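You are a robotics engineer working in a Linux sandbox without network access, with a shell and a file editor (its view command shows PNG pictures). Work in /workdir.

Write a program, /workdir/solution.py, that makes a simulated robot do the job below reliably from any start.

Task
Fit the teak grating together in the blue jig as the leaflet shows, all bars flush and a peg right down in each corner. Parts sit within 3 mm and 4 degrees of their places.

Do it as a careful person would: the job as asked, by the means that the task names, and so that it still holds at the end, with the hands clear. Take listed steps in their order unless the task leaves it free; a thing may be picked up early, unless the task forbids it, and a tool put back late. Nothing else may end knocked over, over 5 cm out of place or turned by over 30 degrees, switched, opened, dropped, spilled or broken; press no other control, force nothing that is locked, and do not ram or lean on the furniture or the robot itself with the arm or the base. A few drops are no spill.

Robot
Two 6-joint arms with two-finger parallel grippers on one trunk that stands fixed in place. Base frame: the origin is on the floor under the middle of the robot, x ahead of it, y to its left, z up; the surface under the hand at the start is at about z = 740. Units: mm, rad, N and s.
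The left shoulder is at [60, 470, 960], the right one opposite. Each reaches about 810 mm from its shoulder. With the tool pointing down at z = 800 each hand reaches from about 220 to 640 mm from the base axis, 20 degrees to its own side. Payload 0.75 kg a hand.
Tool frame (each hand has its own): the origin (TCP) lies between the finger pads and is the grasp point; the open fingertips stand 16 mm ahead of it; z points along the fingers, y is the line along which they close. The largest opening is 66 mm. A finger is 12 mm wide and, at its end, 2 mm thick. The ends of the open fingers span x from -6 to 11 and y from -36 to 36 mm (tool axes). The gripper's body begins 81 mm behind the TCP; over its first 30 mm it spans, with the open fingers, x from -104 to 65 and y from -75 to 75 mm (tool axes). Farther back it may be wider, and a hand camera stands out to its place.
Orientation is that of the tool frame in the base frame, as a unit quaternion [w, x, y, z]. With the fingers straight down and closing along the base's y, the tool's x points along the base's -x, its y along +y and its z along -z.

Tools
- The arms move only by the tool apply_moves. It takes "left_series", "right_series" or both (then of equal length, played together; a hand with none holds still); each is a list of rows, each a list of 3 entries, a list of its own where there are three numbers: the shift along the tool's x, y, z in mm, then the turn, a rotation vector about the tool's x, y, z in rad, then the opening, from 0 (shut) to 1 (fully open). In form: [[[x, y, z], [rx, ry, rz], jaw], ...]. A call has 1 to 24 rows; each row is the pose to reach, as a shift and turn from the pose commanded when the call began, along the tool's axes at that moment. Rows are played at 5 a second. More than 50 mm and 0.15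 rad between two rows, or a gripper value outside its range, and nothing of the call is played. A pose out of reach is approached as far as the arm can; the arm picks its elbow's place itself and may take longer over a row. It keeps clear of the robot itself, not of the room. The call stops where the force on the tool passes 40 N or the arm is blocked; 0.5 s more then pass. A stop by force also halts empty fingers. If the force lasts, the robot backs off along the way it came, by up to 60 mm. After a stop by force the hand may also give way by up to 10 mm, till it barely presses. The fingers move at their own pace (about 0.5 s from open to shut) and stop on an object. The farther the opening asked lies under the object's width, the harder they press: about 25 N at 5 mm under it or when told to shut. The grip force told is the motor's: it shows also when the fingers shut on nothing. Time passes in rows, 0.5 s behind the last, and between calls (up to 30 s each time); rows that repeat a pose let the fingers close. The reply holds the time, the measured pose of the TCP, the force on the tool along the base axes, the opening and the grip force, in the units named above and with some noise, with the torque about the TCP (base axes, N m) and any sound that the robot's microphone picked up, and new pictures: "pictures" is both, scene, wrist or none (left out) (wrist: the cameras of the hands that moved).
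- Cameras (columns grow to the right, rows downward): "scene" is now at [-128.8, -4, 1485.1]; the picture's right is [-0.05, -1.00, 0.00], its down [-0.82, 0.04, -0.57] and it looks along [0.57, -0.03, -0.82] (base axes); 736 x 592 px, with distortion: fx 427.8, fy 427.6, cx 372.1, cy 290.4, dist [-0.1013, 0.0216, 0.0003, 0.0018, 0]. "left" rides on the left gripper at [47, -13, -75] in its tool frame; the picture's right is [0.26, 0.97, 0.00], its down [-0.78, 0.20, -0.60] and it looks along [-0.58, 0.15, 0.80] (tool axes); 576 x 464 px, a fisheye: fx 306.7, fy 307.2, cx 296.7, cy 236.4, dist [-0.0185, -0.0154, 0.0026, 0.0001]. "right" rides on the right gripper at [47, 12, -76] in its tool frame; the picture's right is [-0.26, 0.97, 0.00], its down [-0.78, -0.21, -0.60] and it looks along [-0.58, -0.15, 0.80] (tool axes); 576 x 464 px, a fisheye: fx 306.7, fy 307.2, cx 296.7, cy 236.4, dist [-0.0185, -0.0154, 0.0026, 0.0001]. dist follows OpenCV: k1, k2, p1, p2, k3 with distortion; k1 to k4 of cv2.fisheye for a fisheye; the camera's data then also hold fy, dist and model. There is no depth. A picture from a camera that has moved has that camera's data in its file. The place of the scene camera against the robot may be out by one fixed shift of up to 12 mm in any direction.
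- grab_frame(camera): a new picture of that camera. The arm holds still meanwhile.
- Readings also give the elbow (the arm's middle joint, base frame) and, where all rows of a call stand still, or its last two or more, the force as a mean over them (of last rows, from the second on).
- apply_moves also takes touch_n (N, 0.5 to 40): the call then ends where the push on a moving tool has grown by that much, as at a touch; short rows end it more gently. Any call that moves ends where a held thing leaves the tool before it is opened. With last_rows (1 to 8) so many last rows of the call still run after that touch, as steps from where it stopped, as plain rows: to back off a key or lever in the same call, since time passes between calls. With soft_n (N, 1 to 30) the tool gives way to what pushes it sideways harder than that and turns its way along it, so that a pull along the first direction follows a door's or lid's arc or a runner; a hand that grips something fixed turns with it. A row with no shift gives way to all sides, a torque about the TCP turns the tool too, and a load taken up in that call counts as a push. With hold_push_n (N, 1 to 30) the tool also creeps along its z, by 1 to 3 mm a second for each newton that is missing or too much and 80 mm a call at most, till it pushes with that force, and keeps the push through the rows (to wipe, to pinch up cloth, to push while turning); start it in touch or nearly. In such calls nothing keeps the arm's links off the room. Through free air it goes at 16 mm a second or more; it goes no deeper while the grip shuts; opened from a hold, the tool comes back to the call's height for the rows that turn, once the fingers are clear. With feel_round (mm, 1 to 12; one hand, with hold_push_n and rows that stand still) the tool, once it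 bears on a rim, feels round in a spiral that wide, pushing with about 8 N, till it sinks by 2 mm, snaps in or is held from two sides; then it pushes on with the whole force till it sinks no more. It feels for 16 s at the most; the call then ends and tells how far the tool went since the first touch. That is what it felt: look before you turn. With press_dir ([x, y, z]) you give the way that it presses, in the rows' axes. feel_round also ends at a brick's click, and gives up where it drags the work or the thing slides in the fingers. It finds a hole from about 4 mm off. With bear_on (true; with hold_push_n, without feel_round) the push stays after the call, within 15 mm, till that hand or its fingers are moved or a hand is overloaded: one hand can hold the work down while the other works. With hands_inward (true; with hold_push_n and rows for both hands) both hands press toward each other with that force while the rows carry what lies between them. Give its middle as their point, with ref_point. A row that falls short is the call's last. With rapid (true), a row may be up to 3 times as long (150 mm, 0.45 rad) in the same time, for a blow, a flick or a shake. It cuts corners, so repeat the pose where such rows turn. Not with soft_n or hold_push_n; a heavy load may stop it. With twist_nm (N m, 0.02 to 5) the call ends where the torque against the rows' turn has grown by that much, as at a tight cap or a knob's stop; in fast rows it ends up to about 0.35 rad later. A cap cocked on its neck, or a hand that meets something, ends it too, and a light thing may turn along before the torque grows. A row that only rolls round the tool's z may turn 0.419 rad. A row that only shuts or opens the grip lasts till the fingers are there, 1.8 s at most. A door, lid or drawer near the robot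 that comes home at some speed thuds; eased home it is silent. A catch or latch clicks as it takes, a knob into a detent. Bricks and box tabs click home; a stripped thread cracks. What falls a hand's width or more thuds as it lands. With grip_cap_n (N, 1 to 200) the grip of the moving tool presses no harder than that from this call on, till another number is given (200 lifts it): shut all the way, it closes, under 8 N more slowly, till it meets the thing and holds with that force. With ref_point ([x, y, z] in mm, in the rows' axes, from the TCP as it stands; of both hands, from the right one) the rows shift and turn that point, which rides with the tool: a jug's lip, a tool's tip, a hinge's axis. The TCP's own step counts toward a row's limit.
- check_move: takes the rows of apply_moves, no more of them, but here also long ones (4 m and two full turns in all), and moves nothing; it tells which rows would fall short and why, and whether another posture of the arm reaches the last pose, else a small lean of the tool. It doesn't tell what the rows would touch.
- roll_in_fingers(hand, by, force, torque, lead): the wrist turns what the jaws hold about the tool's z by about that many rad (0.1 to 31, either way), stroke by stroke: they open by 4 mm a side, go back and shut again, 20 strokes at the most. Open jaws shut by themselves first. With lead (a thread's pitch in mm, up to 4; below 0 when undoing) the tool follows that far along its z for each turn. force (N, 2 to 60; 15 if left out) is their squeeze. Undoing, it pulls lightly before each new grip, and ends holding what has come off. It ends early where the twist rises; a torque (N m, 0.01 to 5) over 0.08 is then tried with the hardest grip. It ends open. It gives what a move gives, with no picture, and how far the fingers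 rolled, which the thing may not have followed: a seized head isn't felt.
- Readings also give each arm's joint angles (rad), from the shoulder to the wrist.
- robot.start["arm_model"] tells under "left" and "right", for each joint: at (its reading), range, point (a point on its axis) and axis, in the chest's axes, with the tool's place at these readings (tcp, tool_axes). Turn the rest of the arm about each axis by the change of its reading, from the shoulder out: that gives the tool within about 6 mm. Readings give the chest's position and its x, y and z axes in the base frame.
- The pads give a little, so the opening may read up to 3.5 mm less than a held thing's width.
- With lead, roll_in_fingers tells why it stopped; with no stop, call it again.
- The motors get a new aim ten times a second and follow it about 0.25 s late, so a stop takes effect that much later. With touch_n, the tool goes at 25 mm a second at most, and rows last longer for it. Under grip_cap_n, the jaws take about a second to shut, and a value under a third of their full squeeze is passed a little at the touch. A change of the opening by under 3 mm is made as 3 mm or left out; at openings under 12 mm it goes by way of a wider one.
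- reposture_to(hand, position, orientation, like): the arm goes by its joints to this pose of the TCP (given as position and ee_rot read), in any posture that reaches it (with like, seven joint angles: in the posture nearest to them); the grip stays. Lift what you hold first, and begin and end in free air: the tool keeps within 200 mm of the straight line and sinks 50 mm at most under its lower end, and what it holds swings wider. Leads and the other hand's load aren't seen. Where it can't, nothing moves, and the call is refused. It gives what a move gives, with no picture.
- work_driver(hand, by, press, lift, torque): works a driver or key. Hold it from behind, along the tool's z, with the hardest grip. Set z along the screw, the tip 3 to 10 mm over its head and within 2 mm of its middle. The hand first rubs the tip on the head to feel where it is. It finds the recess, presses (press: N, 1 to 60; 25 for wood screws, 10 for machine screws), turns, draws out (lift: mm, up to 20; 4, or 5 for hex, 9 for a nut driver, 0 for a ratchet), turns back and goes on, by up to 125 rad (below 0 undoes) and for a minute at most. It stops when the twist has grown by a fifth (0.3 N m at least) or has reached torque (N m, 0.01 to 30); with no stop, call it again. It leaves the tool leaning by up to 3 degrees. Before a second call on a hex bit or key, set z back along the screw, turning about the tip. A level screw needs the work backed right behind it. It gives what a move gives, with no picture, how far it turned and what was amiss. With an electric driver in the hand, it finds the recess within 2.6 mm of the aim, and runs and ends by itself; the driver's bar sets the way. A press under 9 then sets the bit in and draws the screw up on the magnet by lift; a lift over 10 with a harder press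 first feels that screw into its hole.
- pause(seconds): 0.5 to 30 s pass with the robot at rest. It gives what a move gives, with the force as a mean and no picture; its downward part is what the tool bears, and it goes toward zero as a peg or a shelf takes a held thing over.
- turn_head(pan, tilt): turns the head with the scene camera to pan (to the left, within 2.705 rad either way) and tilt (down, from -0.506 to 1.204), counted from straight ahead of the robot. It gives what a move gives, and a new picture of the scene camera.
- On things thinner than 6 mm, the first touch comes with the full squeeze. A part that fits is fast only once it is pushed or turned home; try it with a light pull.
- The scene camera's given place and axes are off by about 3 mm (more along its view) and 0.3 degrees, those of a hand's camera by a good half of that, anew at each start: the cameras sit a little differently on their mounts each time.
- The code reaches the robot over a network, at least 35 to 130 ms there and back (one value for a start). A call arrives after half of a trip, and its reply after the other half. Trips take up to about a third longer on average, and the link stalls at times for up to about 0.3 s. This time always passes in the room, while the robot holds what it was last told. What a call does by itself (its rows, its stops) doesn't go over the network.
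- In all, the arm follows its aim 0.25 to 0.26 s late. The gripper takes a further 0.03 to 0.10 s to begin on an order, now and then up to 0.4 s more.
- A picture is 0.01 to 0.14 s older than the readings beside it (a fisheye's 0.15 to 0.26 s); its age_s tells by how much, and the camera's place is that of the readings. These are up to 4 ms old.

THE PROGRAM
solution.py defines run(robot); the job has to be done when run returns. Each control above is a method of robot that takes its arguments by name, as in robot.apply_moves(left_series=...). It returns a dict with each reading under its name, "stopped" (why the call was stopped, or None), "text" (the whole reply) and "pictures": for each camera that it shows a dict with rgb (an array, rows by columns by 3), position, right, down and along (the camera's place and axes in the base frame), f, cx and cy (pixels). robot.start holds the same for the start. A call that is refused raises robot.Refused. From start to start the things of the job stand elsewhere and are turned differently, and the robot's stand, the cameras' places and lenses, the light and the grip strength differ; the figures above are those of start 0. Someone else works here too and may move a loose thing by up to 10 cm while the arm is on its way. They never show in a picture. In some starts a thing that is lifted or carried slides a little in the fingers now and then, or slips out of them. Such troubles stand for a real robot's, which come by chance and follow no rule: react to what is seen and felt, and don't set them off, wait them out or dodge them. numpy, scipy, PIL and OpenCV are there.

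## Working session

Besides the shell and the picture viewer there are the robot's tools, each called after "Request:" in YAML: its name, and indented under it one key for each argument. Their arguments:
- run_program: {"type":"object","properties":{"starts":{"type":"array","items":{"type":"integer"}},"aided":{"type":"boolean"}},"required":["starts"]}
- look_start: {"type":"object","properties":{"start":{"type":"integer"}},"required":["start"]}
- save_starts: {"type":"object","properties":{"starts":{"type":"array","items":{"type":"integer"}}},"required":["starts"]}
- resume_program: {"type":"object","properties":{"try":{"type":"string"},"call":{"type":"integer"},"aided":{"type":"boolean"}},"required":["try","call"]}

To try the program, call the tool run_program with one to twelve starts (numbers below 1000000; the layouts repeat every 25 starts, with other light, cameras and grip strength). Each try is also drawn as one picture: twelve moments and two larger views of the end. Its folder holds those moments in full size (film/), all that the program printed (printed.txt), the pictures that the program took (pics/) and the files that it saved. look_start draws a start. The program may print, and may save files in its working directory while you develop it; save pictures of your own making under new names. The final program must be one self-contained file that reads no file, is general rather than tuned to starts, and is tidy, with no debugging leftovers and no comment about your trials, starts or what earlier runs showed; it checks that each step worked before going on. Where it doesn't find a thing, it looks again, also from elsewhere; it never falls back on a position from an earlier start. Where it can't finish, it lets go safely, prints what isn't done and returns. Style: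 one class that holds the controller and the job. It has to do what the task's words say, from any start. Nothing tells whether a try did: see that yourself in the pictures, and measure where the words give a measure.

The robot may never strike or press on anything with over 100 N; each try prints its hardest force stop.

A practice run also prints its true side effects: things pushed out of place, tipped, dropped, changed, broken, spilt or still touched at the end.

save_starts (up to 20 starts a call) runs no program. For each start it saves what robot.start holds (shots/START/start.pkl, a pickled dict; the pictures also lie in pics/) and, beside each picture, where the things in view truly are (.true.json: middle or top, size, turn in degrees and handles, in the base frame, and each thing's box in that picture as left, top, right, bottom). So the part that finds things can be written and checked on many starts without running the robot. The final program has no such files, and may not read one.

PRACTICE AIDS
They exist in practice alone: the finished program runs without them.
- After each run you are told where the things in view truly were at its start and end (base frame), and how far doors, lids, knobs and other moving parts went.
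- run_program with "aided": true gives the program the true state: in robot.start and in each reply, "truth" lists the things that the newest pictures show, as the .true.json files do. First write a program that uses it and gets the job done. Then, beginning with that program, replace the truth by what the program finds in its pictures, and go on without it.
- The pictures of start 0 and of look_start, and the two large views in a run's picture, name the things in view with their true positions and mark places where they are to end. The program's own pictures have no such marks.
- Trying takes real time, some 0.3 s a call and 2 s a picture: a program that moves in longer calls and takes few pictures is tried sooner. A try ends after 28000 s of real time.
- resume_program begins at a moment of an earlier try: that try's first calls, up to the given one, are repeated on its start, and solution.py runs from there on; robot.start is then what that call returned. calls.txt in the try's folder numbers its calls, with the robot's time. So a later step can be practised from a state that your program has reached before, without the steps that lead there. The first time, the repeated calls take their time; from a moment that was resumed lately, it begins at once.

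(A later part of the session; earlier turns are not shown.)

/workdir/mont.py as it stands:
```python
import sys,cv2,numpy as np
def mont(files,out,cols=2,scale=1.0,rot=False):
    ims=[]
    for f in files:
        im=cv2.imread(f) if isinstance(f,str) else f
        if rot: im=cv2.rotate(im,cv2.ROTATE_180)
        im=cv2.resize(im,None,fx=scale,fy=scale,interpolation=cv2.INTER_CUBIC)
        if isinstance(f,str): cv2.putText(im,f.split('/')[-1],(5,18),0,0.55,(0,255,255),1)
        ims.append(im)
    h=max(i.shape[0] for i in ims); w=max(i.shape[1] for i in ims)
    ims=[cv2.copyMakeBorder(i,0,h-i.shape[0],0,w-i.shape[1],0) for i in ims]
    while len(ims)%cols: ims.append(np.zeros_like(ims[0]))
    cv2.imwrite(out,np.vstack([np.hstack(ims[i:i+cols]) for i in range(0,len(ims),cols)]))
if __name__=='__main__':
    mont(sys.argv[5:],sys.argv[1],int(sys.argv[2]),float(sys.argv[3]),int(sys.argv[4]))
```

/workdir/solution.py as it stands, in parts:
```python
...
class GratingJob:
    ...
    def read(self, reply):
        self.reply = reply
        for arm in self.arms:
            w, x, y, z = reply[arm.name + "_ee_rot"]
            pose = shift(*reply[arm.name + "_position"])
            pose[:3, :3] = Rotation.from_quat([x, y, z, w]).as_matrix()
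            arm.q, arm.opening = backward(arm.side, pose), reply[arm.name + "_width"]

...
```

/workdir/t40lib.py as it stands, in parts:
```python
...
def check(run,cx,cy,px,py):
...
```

Request:
run_program:
  starts: [48112,48113,48114,48115,48116,48117,48118,48119,48120,48121,48122,48123]

```text
start 48112: the program ran to its end; ended at 1169 s after 487 calls; force stops 0; side effects: none; picture: runs/043_start48112/film.png
truly, at the start (base frame, mm): long frame rail middle [547.0, 340.0, 750.0], turned -1.0 degrees; long bearer middle [500.0, 214.0, 750.0], turned 4.0 degrees; long bearer middle [619.0, 467.0, 750.0], turned -166.0 degrees; long frame rail middle [517.0, 283.0, 750.0], turned -3.0 degrees; short frame rail middle [436.0, -291.0, 750.0], turned -83.0 degrees; cross slat middle [369.0, -425.0, 750.0], turned 82.0 degrees; cross slat middle [490.0, -359.0, 750.0], turned 89.0 degrees; cross slat middle [545.0, -299.0, 750.0], turned -95.0 degrees; cross slat middle [709.0, -401.0, 750.0], turned -75.0 degrees; short frame rail middle [627.0, -363.0, 750.0], turned -101.0 degrees; oak peg middle [395.0, 150.0, 755.0], turned -114.0 degrees; oak peg middle [340.0, 82.0, 755.0], turned 73.0 degrees; oak peg middle [418.0, -9.0, 755.0], turned -79.0 degrees; oak peg middle [441.0, -58.0, 755.0], turned 145.0 degrees
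truly, at the end (base frame, mm): long frame rail middle [484.0, -10.0, 762.0], turned -90.0 degrees; long bearer middle [590.0, -10.0, 762.0], turned 90.0 degrees; long bearer middle [540.0, -10.0, 762.0], turned 90.0 degrees; long frame rail middle [646.0, -10.0, 762.0], turned 90.0 degrees; short frame rail middle [564.0, -141.0, 762.0], turned -180.0 degrees; cross slat middle [565.0, -35.0, 762.0], turned 0.0 degrees; cross slat middle [565.0, 15.0, 762.0], turned 0.0 degrees; cross slat middle [565.0, 65.0, 762.0], turned 0.0 degrees; cross slat middle [565.0, -85.0, 762.0], turned 0.0 degrees; short frame rail middle [565.0, 121.0, 762.0], turned 0.0 degrees; oak peg middle [645.0, -141.0, 767.0], turned 11.0 degrees; oak peg middle [484.0, 120.0, 767.0], turned -59.0 degrees; oak peg middle [646.0, 121.0, 767.0], turned 169.0 degrees
The grating is together.

start 48113: the program ran to its end; ended at 1031 s after 425 calls; force stops 0; side effects: none; picture: runs/043_start48113/film.png
truly, at the start (base frame, mm): long frame rail middle [460.0, 336.0, 750.0], turned 8.0 degrees; long bearer middle [405.0, 146.0, 750.0], turned 5.0 degrees; long bearer middle [408.0, 453.0, 750.0], turned -165.0 degrees; long frame rail middle [426.0, 241.0, 750.0], turned -4.0 degrees; short frame rail middle [356.0, -414.0, 750.0], turned -86.0 degrees; cross slat middle [296.0, -368.0, 750.0], turned 88.0 degrees; cross slat middle [414.0, -400.0, 750.0], turned -83.0 degrees; cross slat middle [465.0, -380.0, 750.0], turned -89.0 degrees; cross slat middle [682.0, -400.0, 750.0], turned -137.0 degrees; short frame rail middle [531.0, -371.0, 750.0], turned -82.0 degrees; oak peg middle [273.0, 99.0, 755.0], turned 172.0 degrees; oak peg middle [315.0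, 93.0, 755.0], turned -177.0 degrees; oak peg middle [285.0, -208.0, 755.0], turned -100.0 degrees; oak peg middle [341.0, -124.0, 755.0], turned 107.0 degrees
truly, at the end (base frame, mm): long frame rail middle [546.0, -60.0, 762.0], turned -90.0 degrees; long bearer middle [490.0, -60.0, 762.0], turned -90.0 degrees; long bearer middle [440.0, -60.0, 762.0], turned -90.0 degrees; long frame rail middle [384.0, -60.0, 762.0], turned -90.0 degrees; short frame rail middle [464.0, -191.0, 762.0], turned 0.0 degrees; cross slat middle [465.0, -135.0, 762.0], turned 180.0 degrees; cross slat middle [465.0, -85.0, 762.0], turned -180.0 degrees; cross slat middle [465.0, -35.0, 762.0], turned -180.0 degrees; cross slat middle [465.0, 15.0, 762.0], turned -180.0 degrees; short frame rail middle [464.0, 71.0, 762.0], turned 0.0 degrees; oak peg middle [546.0, -191.0, 767.0], turned 124.0 degrees; oak peg middle [546.0, 72.0, 767.0], turned -159.0 degrees; oak peg middle [383.0, -191.0, 767.0], turned -32.0 degrees; oak peg middle [383.0, 71.0, 767.0], turned 123.0 degrees
The grating is together.

start 48114: the program ran to its end; ended at 1565 s after 623 calls; force stops 0; side effects: none; picture: runs/043_start48114/film.png
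truly, at the start (base frame, mm): long frame rail middle [574.0, 435.0, 750.0], turned 179.0 degrees; long bearer middle [591.0, 301.0, 750.0], turned -3.0 degrees; long bearer middle [636.0, 568.0, 750.0], turned -166.0 degrees; long frame rail middle [549.0, 377.0, 750.0], turned 0.0 degrees; short frame rail middle [427.0, -233.0, 750.0], turned -90.0 degrees; cross slat middle [377.0, -237.0, 750.0], turned -94.0 degrees; cross slat middle [484.0, -96.0, 750.0], turned -3.0 degrees; cross slat middle [491.0, -269.0, 750.0], turned -94.0 degrees; cross slat middle [677.0, -321.0, 750.0], turned -132.0 degrees; short frame rail middle [548.0, -255.0, 750.0], turned -88.0 degrees; oak peg middle [381.0, 216.0, 755.0], turned 19.0 degrees; oak peg middle [379.0, 111.0, 755.0], turned -91.0 degrees; oak peg middle [437.0, -53.0, 755.0], turned -25.0 degrees; oak peg middle [358.0, -61.0, 755.0], turned -84.0 degrees
truly, at the end (base frame, mm): long frame rail middle [484.0, 90.0, 762.0], turned 90.0 degrees; long bearer middle [540.0, 90.0, 762.0], turned -90.0 degrees; long bearer middle [590.0, 90.0, 762.0], turned 90.0 degrees; long frame rail middle [646.0, 90.0, 762.0], turned 90.0 degrees; short frame rail middle [565.0, -41.0, 762.0], turned -180.0 degrees; cross slat middle [565.0, 15.0, 762.0], turned -180.0 degrees; cross slat middle [565.0, 115.0, 762.0], turned -180.0 degrees; cross slat middle [565.0, 65.0, 762.0], turned 0.0 degrees; cross slat middle [565.0, 165.0, 762.0], turned 0.0 degrees; short frame rail middle [566.0, 221.0, 762.0], turned 0.0 degrees; oak peg middle [484.0, 221.0, 767.0], turned 11.0 degrees; oak peg middle [646.0, -41.0, 767.0], turned -105.0 degrees; oak peg middle [646.0, 221.0, 767.0], turned -56.0 degrees
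Part 4: it is not where it was
Part 4: it slipped out of the fingers
The grating is together.

start 48115: the program ran to its end; ended at 1094 s after 449 calls; force stops 0; side effects: none; picture: runs/043_start48115/film.png
truly, at the start (base frame, mm): long frame rail middle [541.0, 383.0, 750.0], turned 0.0 degrees; long bearer middle [479.0, 275.0, 750.0], turned 0.0 degrees; long bearer middle [534.0, 517.0, 750.0], turned -26.0 degrees; long frame rail middle [548.0, 320.0, 750.0], turned 0.0 degrees; short frame rail middle [388.0, -298.0, 750.0], turned -81.0 degrees; cross slat middle [311.0, -211.0, 750.0], turned 82.0 degrees; cross slat middle [447.0, -319.0, 750.0], turned -90.0 degrees; cross slat middle [511.0, -282.0, 750.0], turned -85.0 degrees; cross slat middle [675.0, -77.0, 750.0], turned -100.0 degrees; short frame rail middle [583.0, -253.0, 750.0], turned 101.0 degrees; oak peg middle [309.0, 156.0, 755.0], turned 83.0 degrees; oak peg middle [309.0, 48.0, 755.0], turned -112.0 degrees; oak peg middle [297.0, 105.0, 755.0], turned 96.0 degrees; oak peg middle [378.0, -176.0, 755.0], turned 157.0 degrees
truly, at the end (base frame, mm): long frame rail middle [434.0, 40.0, 762.0], turned -90.0 degrees; long bearer middle [540.0, 40.0, 762.0], turned -90.0 degrees; long bearer middle [490.0, 40.0, 762.0], turned -90.0 degrees; long frame rail middle [596.0, 40.0, 762.0], turned 90.0 degrees; short frame rail middle [515.0, 171.0, 762.0], turned 0.0 degrees; cross slat middle [515.0, 65.0, 762.0], turned 180.0 degrees; cross slat middle [515.0, 115.0, 762.0], turned 0.0 degrees; cross slat middle [515.0, 15.0, 762.0], turned 180.0 degrees; cross slat middle [515.0, -35.0, 762.0], turned 180.0 degrees; short frame rail middle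 [515.0, -91.0, 762.0], turned 0.0 degrees; oak peg middle [434.0, 172.0, 767.0], turned 128.0 degrees; oak peg middle [596.0, 171.0, 767.0], turned -73.0 degrees; oak peg middle [596.0, -91.0, 767.0], turned 56.0 degrees; oak peg middle [434.0, -90.0, 767.0], turned 139.0 degrees
The grating is together.

start 48116: the program ran to its end; ended at 1179 s after 470 calls; force stops 0; side effects: none; picture: runs/043_start48116/film.png
truly, at the start (base frame, mm): long frame rail middle [399.0, 442.0, 750.0], turned -5.0 degrees; long bearer middle [491.0, 293.0, 750.0], turned 7.0 degrees; long bearer middle [400.0, 544.0, 750.0], turned 12.0 degrees; long frame rail middle [454.0, 368.0, 750.0], turned 4.0 degrees; short frame rail middle [346.0, -211.0, 750.0], turned -85.0 degrees; cross slat middle [270.0, -247.0, 750.0], turned -85.0 degrees; cross slat middle [407.0, -207.0, 750.0], turned -83.0 degrees; cross slat middle [496.0, -255.0, 750.0], turned -76.0 degrees; cross slat middle [677.0, -164.0, 750.0], turned 172.0 degrees; short frame rail middle [672.0, -292.0, 750.0], turned -56.0 degrees; oak peg middle [279.0, 259.0, 755.0], turned 71.0 degrees; oak peg middle [341.0, 122.0, 755.0], turned 20.0 degrees; oak peg middle [283.0, -44.0, 755.0], turned 128.0 degrees; oak peg middle [294.0, -86.0, 755.0], turned 118.0 degrees
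truly, at the end (base frame, mm): long frame rail middle [384.0, 90.0, 762.0], turned -90.0 degrees; long bearer middle [490.0, 90.0, 762.0], turned -90.0 degrees; long bearer middle [440.0, 90.0, 762.0], turned -90.0 degrees; long frame rail middle [546.0, 90.0, 762.0], turned -90.0 degrees; short frame rail middle [465.0, 221.0, 762.0], turned 0.0 degrees; cross slat middle [465.0, 115.0, 762.0], turned 180.0 degrees; cross slat middle [465.0, 165.0, 762.0], turned 0.0 degrees; cross slat middle [465.0, 15.0, 762.0], turned 180.0 degrees; cross slat middle [465.0, 65.0, 762.0], turned -180.0 degrees; short frame rail middle [464.0, -41.0, 762.0], turned 0.0 degrees; oak peg middle [384.0, -40.0, 767.0], turned 129.0 degrees; oak peg middle [384.0, 221.0, 767.0], turned 42.0 degrees; oak peg middle [545.0, 221.0, 767.0], turned 168.0 degrees; oak peg middle [546.0, -41.0, 767.0], turned 55.0 degrees
Part 8: it is not where it was
The grating is together.

start 48117: the program ran to its end; ended at 1311 s after 512 calls; force stops 0; side effects: none; picture: runs/043_start48117/film.png
truly, at the start (base frame, mm): long frame rail middle [453.0, 433.0, 750.0], turned -178.0 degrees; long bearer middle [429.0, 276.0, 750.0], turned 180.0 degrees; long bearer middle [612.0, 603.0, 750.0], turned -25.0 degrees; long frame rail middle [571.0, 329.0, 750.0], turned 4.0 degrees; short frame rail middle [413.0, -249.0, 750.0], turned -88.0 degrees; cross slat middle [345.0, -240.0, 750.0], turned 103.0 degrees; cross slat middle [471.0, -214.0, 750.0], turned -85.0 degrees; cross slat middle [521.0, -207.0, 750.0], turned -87.0 degrees; cross slat middle [703.0, -148.0, 750.0], turned 78.0 degrees; short frame rail middle [601.0, -255.0, 750.0], turned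 -74.0 degrees; oak peg middle [321.0, 29.0, 755.0], turned 105.0 degrees; oak peg middle [303.0, -17.0, 755.0], turned 22.0 degrees; oak peg middle [375.0, 44.0, 755.0], turned -177.0 degrees; oak peg middle [371.0, -102.0, 755.0], turned 106.0 degrees
truly, at the end (base frame, mm): long frame rail middle [434.0, 90.0, 762.0], turned 90.0 degrees; long bearer middle [540.0, 90.0, 762.0], turned 90.0 degrees; long bearer middle [490.0, 90.0, 762.0], turned -90.0 degrees; long frame rail middle [596.0, 90.0, 762.0], turned -90.0 degrees; short frame rail middle [514.0, 221.0, 762.0], turned 0.0 degrees; cross slat middle [515.0, 65.0, 762.0], turned 180.0 degrees; cross slat middle [515.0, 115.0, 762.0], turned 0.0 degrees; cross slat middle [515.0, 165.0, 762.0], turned 0.0 degrees; cross slat middle [515.0, 15.0, 762.0], turned 0.0 degrees; short frame rail middle [514.0, -41.0, 762.0], turned -180.0 degrees; oak peg middle [433.0, 221.0, 767.0], turned 134.0 degrees; oak peg middle [595.0, 221.0, 767.0], turned 67.0 degrees; oak peg middle [595.0, -41.0, 767.0], turned 167.0 degrees; oak peg middle [433.0, -41.0, 767.0], turned 103.0 degrees
Part 12: it does not lie as it was put
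The grating is together.

start 48118: the program ran to its end; ended at 1233 s after 490 calls; force stops 0; side effects: none; picture: runs/043_start48118/film.png
truly, at the start (base frame, mm): long frame rail middle [596.0, 354.0, 750.0], turned 3.0 degrees; long bearer middle [543.0, 216.0, 750.0], turned 1.0 degrees; long bearer middle [597.0, 422.0, 750.0], turned -7.0 degrees; long frame rail middle [577.0, 279.0, 750.0], turned 5.0 degrees; short frame rail middle [453.0, -332.0, 750.0], turned -85.0 degrees; cross slat middle [553.0, -199.0, 750.0], turned -180.0 degrees; cross slat middle [517.0, -359.0, 750.0], turned -89.0 degrees; cross slat middle [575.0, -347.0, 750.0], turned -96.0 degrees; cross slat middle [364.0, -220.0, 750.0], turned 94.0 degrees; short frame rail middle [642.0, -321.0, 750.0], turned -88.0 degrees; oak peg middle [425.0, 152.0, 755.0], turned 23.0 degrees; oak peg middle [359.0, 87.0, 755.0], turned 22.0 degrees; oak peg middle [422.0, 53.0, 755.0], turned 70.0 degrees; oak peg middle [398.0, -85.0, 755.0], turned -90.0 degrees
truly, at the end (base frame, mm): long frame rail middle [484.0, -10.0, 762.0], turned -90.0 degrees; long bearer middle [540.0, -10.0, 762.0], turned -90.0 degrees; long bearer middle [590.0, -10.0, 762.0], turned -90.0 degrees; long frame rail middle [646.0, -10.0, 762.0], turned -90.0 degrees; short frame rail middle [565.0, 121.0, 762.0], turned 0.0 degrees; cross slat middle [565.0, 65.0, 762.0], turned 0.0 degrees; cross slat middle [565.0, -35.0, 762.0], turned -180.0 degrees; cross slat middle [565.0, 15.0, 762.0], turned 0.0 degrees; cross slat middle [565.0, -85.0, 762.0], turned 0.0 degrees; short frame rail middle [564.0, -141.0, 762.0], turned -180.0 degrees; oak peg middle [484.0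, 121.0, 767.0], turned 34.0 degrees; oak peg middle [645.0, -141.0, 767.0], turned 43.0 degrees; oak peg middle [646.0, 121.0, 767.0], turned -59.0 degrees
Part 7: it slipped out of the fingers
The grating is together.

start 48119: the program ran to its end; ended at 1186 s after 496 calls; force stops 0; side effects: none; picture: runs/043_start48119/film.png
truly, at the start (base frame, mm): long frame rail middle [524.0, 289.0, 750.0], turned -1.0 degrees; long bearer middle [561.0, 157.0, 750.0], turned 3.0 degrees; long bearer middle [462.0, 433.0, 750.0], turned -28.0 degrees; long frame rail middle [589.0, 213.0, 750.0], turned 2.0 degrees; short frame rail middle [402.0, -351.0, 750.0], turned -94.0 degrees; cross slat middle [346.0, -334.0, 750.0], turned -91.0 degrees; cross slat middle [456.0, -358.0, 750.0], turned -89.0 degrees; cross slat middle [497.0, -395.0, 750.0], turned -89.0 degrees; cross slat middle [704.0, -146.0, 750.0], turned -99.0 degrees; short frame rail middle [594.0, -370.0, 750.0], turned -102.0 degrees; oak peg middle [327.0, 83.0, 755.0], turned 78.0 degrees; oak peg middle [359.0, 107.0, 755.0], turned 125.0 degrees; oak peg middle [302.0, -89.0, 755.0], turned -120.0 degrees; oak peg middle [326.0, -126.0, 755.0], turned -136.0 degrees
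truly, at the end (base frame, mm): long frame rail middle [596.0, -60.0, 762.0], turned -90.0 degrees; long bearer middle [540.0, -60.0, 762.0], turned -90.0 degrees; long bearer middle [490.0, -60.0, 762.0], turned -90.0 degrees; long frame rail middle [434.0, -60.0, 762.0], turned -90.0 degrees; short frame rail middle [515.0, -191.0, 762.0], turned 180.0 degrees; cross slat middle [515.0, -85.0, 762.0], turned 180.0 degrees; cross slat middle [515.0, -35.0, 762.0], turned 180.0 degrees; cross slat middle [515.0, 15.0, 762.0], turned 180.0 degrees; cross slat middle [515.0, -135.0, 762.0], turned 180.0 degrees; short frame rail middle [515.0, 71.0, 762.0], turned 0.0 degrees; oak peg middle [596.0, -191.0, 767.0], turned 55.0 degrees; oak peg middle [434.0, 71.0, 767.0], turned 123.0 degrees; oak peg middle [434.0, -190.0, 767.0], turned 170.0 degrees; oak peg middle [595.0, 71.0, 767.0], turned -105.0 degrees
Part 8: it slipped out of the fingers
The grating is together.

start 48120: the program ran to its end; ended at 1119 s after 428 calls; force stops 0; side effects: none; picture: runs/043_start48120/film.png
truly, at the start (base frame, mm): long frame rail middle [546.0, 461.0, 750.0], turned 176.0 degrees; long bearer middle [611.0, 188.0, 750.0], turned -1.0 degrees; long bearer middle [557.0, 399.0, 750.0], turned 3.0 degrees; long frame rail middle [569.0, 314.0, 750.0], turned 15.0 degrees; short frame rail middle [439.0, -398.0, 750.0], turned -95.0 degrees; cross slat middle [375.0, -232.0, 750.0], turned -94.0 degrees; cross slat middle [500.0, -340.0, 750.0], turned -96.0 degrees; cross slat middle [714.0, -341.0, 750.0], turned -80.0 degrees; cross slat middle [655.0, -346.0, 750.0], turned 93.0 degrees; short frame rail middle [577.0, -308.0,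 750.0], turned -104.0 degrees; oak peg middle [421.0, 32.0, 755.0], turned -2.0 degrees; oak peg middle [352.0, 3.0, 755.0], turned 24.0 degrees; oak peg middle [424.0, -76.0, 755.0], turned 142.0 degrees; oak peg middle [423.0, -182.0, 755.0], turned 65.0 degrees
truly, at the end (base frame, mm): long frame rail middle [646.0, -10.0, 762.0], turned 90.0 degrees; long bearer middle [540.0, -10.0, 762.0], turned -90.0 degrees; long bearer middle [590.0, -10.0, 762.0], turned -90.0 degrees; long frame rail middle [484.0, -10.0, 762.0], turned -90.0 degrees; short frame rail middle [564.0, -141.0, 762.0], turned -180.0 degrees; cross slat middle [565.0, 65.0, 762.0], turned 0.0 degrees; cross slat middle [565.0, 15.0, 762.0], turned -180.0 degrees; cross slat middle [565.0, -85.0, 762.0], turned 180.0 degrees; cross slat middle [565.0, -35.0, 762.0], turned 0.0 degrees; short frame rail middle [564.0, 121.0, 762.0], turned 0.0 degrees; oak peg middle [645.0, -141.0, 767.0], turned -47.0 degrees; oak peg middle [484.0, 121.0, 767.0], turned 37.0 degrees; oak peg middle [645.0, 121.0, 767.0], turned 163.0 degrees
Part 1: it is not where it was
The grating is together.

start 48121: the program ran to its end; ended at 1094 s after 453 calls; force stops 0; side effects: none; picture: runs/043_start48121/film.png
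truly, at the start (base frame, mm): long frame rail middle [487.0, 281.0, 750.0], turned -2.0 degrees; long bearer middle [395.0, 162.0, 750.0], turned 2.0 degrees; long bearer middle [426.0, 371.0, 750.0], turned -167.0 degrees; long frame rail middle [478.0, 219.0, 750.0], turned 1.0 degrees; short frame rail middle [353.0, -341.0, 750.0], turned -95.0 degrees; cross slat middle [281.0, -374.0, 750.0], turned 100.0 degrees; cross slat middle [410.0, -382.0, 750.0], turned -90.0 degrees; cross slat middle [725.0, -275.0, 750.0], turned -130.0 degrees; cross slat middle [479.0, -385.0, 750.0], turned -92.0 degrees; short frame rail middle [561.0, -362.0, 750.0], turned -89.0 degrees; oak peg middle [271.0, 26.0, 755.0], turned 143.0 degrees; oak peg middle [340.0, -64.0, 755.0], turned 68.0 degrees; oak peg middle [333.0, -96.0, 755.0], turned -174.0 degrees; oak peg middle [259.0, -184.0, 755.0], turned -137.0 degrees
truly, at the end (base frame, mm): long frame rail middle [546.0, -60.0, 762.0], turned -90.0 degrees; long bearer middle [490.0, -60.0, 762.0], turned -90.0 degrees; long bearer middle [440.0, -60.0, 762.0], turned -90.0 degrees; long frame rail middle [384.0, -60.0, 762.0], turned -90.0 degrees; short frame rail middle [464.0, -191.0, 762.0], turned 0.0 degrees; cross slat middle [465.0, -85.0, 762.0], turned -180.0 degrees; cross slat middle [465.0, -35.0, 762.0], turned 180.0 degrees; cross slat middle [465.0, -135.0, 762.0], turned 180.0 degrees; cross slat middle [465.0, 15.0, 762.0], turned 180.0 degrees; short frame rail middle [464.0, 71.0, 762.0], turned 0.0 degrees; oak peg middle [545.0, -191.0, 767.0], turned 100.0 degrees; oak peg middle [546.0, 71.0, 767.0], turned 83.0 degrees; oak peg middle [383.0, 71.0, 767.0], turned -147.0 degrees;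 oak peg middle [383.0, -191.0, 767.0], turned 147.0 degrees
The grating is together.

start 48122: the program ran to its end; ended at 1185 s after 466 calls; force stops 0; side effects: none; picture: runs/043_start48122/film.png
truly, at the start (base frame, mm): long frame rail middle [504.0, 287.0, 750.0], turned -2.0 degrees; long bearer middle [508.0, 150.0, 750.0], turned 1.0 degrees; long bearer middle [521.0, 383.0, 750.0], turned -18.0 degrees; long frame rail middle [480.0, 224.0, 750.0], turned 0.0 degrees; short frame rail middle [390.0, -365.0, 750.0], turned -95.0 degrees; cross slat middle [331.0, -468.0, 750.0], turned 88.0 degrees; cross slat middle [505.0, -367.0, 750.0], turned -89.0 degrees; cross slat middle [577.0, -363.0, 750.0], turned -89.0 degrees; cross slat middle [622.0, -343.0, 750.0], turned 92.0 degrees; short frame rail middle [695.0, -329.0, 750.0], turned 100.0 degrees; oak peg middle [344.0, 114.0, 755.0], turned 55.0 degrees; oak peg middle [385.0, -64.0, 755.0], turned -144.0 degrees; oak peg middle [324.0, -108.0, 755.0], turned -141.0 degrees; oak peg middle [360.0, -184.0, 755.0], turned -95.0 degrees
truly, at the end (base frame, mm): long frame rail middle [596.0, -60.0, 762.0], turned -90.0 degrees; long bearer middle [540.0, -60.0, 762.0], turned -90.0 degrees; long bearer middle [490.0, -60.0, 762.0], turned -90.0 degrees; long frame rail middle [434.0, -60.0, 762.0], turned -90.0 degrees; short frame rail middle [515.0, 71.0, 762.0], turned 0.0 degrees; cross slat middle [515.0, -135.0, 762.0], turned 0.0 degrees; cross slat middle [515.0, -85.0, 762.0], turned -180.0 degrees; cross slat middle [515.0, -35.0, 762.0], turned -180.0 degrees; cross slat middle [515.0, 15.0, 762.0], turned 0.0 degrees; short frame rail middle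 [515.0, -191.0, 762.0], turned 0.0 degrees; oak peg middle [434.0, 71.0, 767.0], turned 55.0 degrees; oak peg middle [596.0, 71.0, 767.0], turned -114.0 degrees; oak peg middle [596.0, -191.0, 767.0], turned -159.0 degrees; oak peg middle [434.0, -192.0, 767.0], turned -146.0 degrees
The grating is together.

start 48123: the program ran to its end; ended at 1314 s after 551 calls; force stops 0; side effects: none; picture: runs/043_start48123/film.png
truly, at the start (base frame, mm): long frame rail middle [495.0, 389.0, 750.0], turned 1.0 degrees; long bearer middle [555.0, 247.0, 750.0], turned -14.0 degrees; long bearer middle [482.0, 563.0, 750.0], turned 43.0 degrees; long frame rail middle [500.0, 329.0, 750.0], turned 3.0 degrees; short frame rail middle [411.0, -241.0, 750.0], turned -88.0 degrees; cross slat middle [343.0, -306.0, 750.0], turned -95.0 degrees; cross slat middle [462.0, -269.0, 750.0], turned -92.0 degrees; cross slat middle [535.0, -281.0, 750.0], turned -93.0 degrees; cross slat middle [670.0, -284.0, 750.0], turned -73.0 degrees; short frame rail middle [598.0, -347.0, 750.0], turned 92.0 degrees; oak peg middle [371.0, 179.0, 755.0], turned 69.0 degrees; oak peg middle [291.0, 155.0, 755.0], turned 40.0 degrees; oak peg middle [324.0, 157.0, 755.0], turned 161.0 degrees; oak peg middle [373.0, 120.0, 755.0], turned -145.0 degrees
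truly, at the end (base frame, mm): long frame rail middle [434.0, 40.0, 762.0], turned -90.0 degrees; long bearer middle [540.0, 40.0, 762.0], turned -90.0 degrees; long bearer middle [490.0, 40.0, 762.0], turned -90.0 degrees; long frame rail middle [596.0, 40.0, 762.0], turned 90.0 degrees; short frame rail middle [514.0, 171.0, 762.0], turned 0.0 degrees; cross slat middle [515.0, 15.0, 762.0], turned 0.0 degrees; cross slat middle [515.0, 115.0, 762.0], turned 0.0 degrees; cross slat middle [515.0, 65.0, 762.0], turned 0.0 degrees; cross slat middle [515.0, -35.0, 762.0], turned 0.0 degrees; short frame rail middle [514.0, -91.0, 762.0], turned 0.0 degrees; oak peg middle [596.0, 171.0, 767.0], turned 86.0 degrees; oak peg middle [433.0, -91.0, 767.0], turned -55.0 degrees; oak peg middle [433.0, 171.0, 767.0], turned 142.0 degrees; oak peg middle [595.0, -92.0, 767.0], turned -177.0 degrees
Part 5: it sits badly in the hand
The grating is together.
```

```bash
cd /workdir && md5sum solution.py final_043.py && python - <<'EOF'
src=open('t40.py').read().split('ims=[check')[0]
open('t40lib.py','w').write(src)
exec(src)
ims=[check(*a) for a in [('runs/043_start48112',565,-10,484,-141),('runs/043_start48114',565,90,484,-41),('runs/043_start48118',565,-10,484,-141),('runs/043_start48120',565,-10,484,-141)]]
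mont(ims,'v/m1.jpg',4,.8)
EOF
```

```text
52f579441a4d68bcfb8d60214f86d7b3  solution.py
52f579441a4d68bcfb8d60214f86d7b3  final_043.py
runs/043_start48112 [('536_right', 767.4, 10, 19), ('538_right', 767.0, 16, 16), ('542_right', 766.2, 14, 14)]
runs/043_start48114 [('674_right', 766.8, 18, 21), ('675_right', 766.7, 12, 17), ('677_right', 767.9, 17, 20), ('681_right', 767.2, 10, 14)]
runs/043_start48118 [('545_right', 766.3, 15, 15)]
runs/043_start48120 [('471_right', 766.6, 18, 20), ('472_right', 767.4, 11, 19), ('479_right', 766.2, 13, 14)]
```

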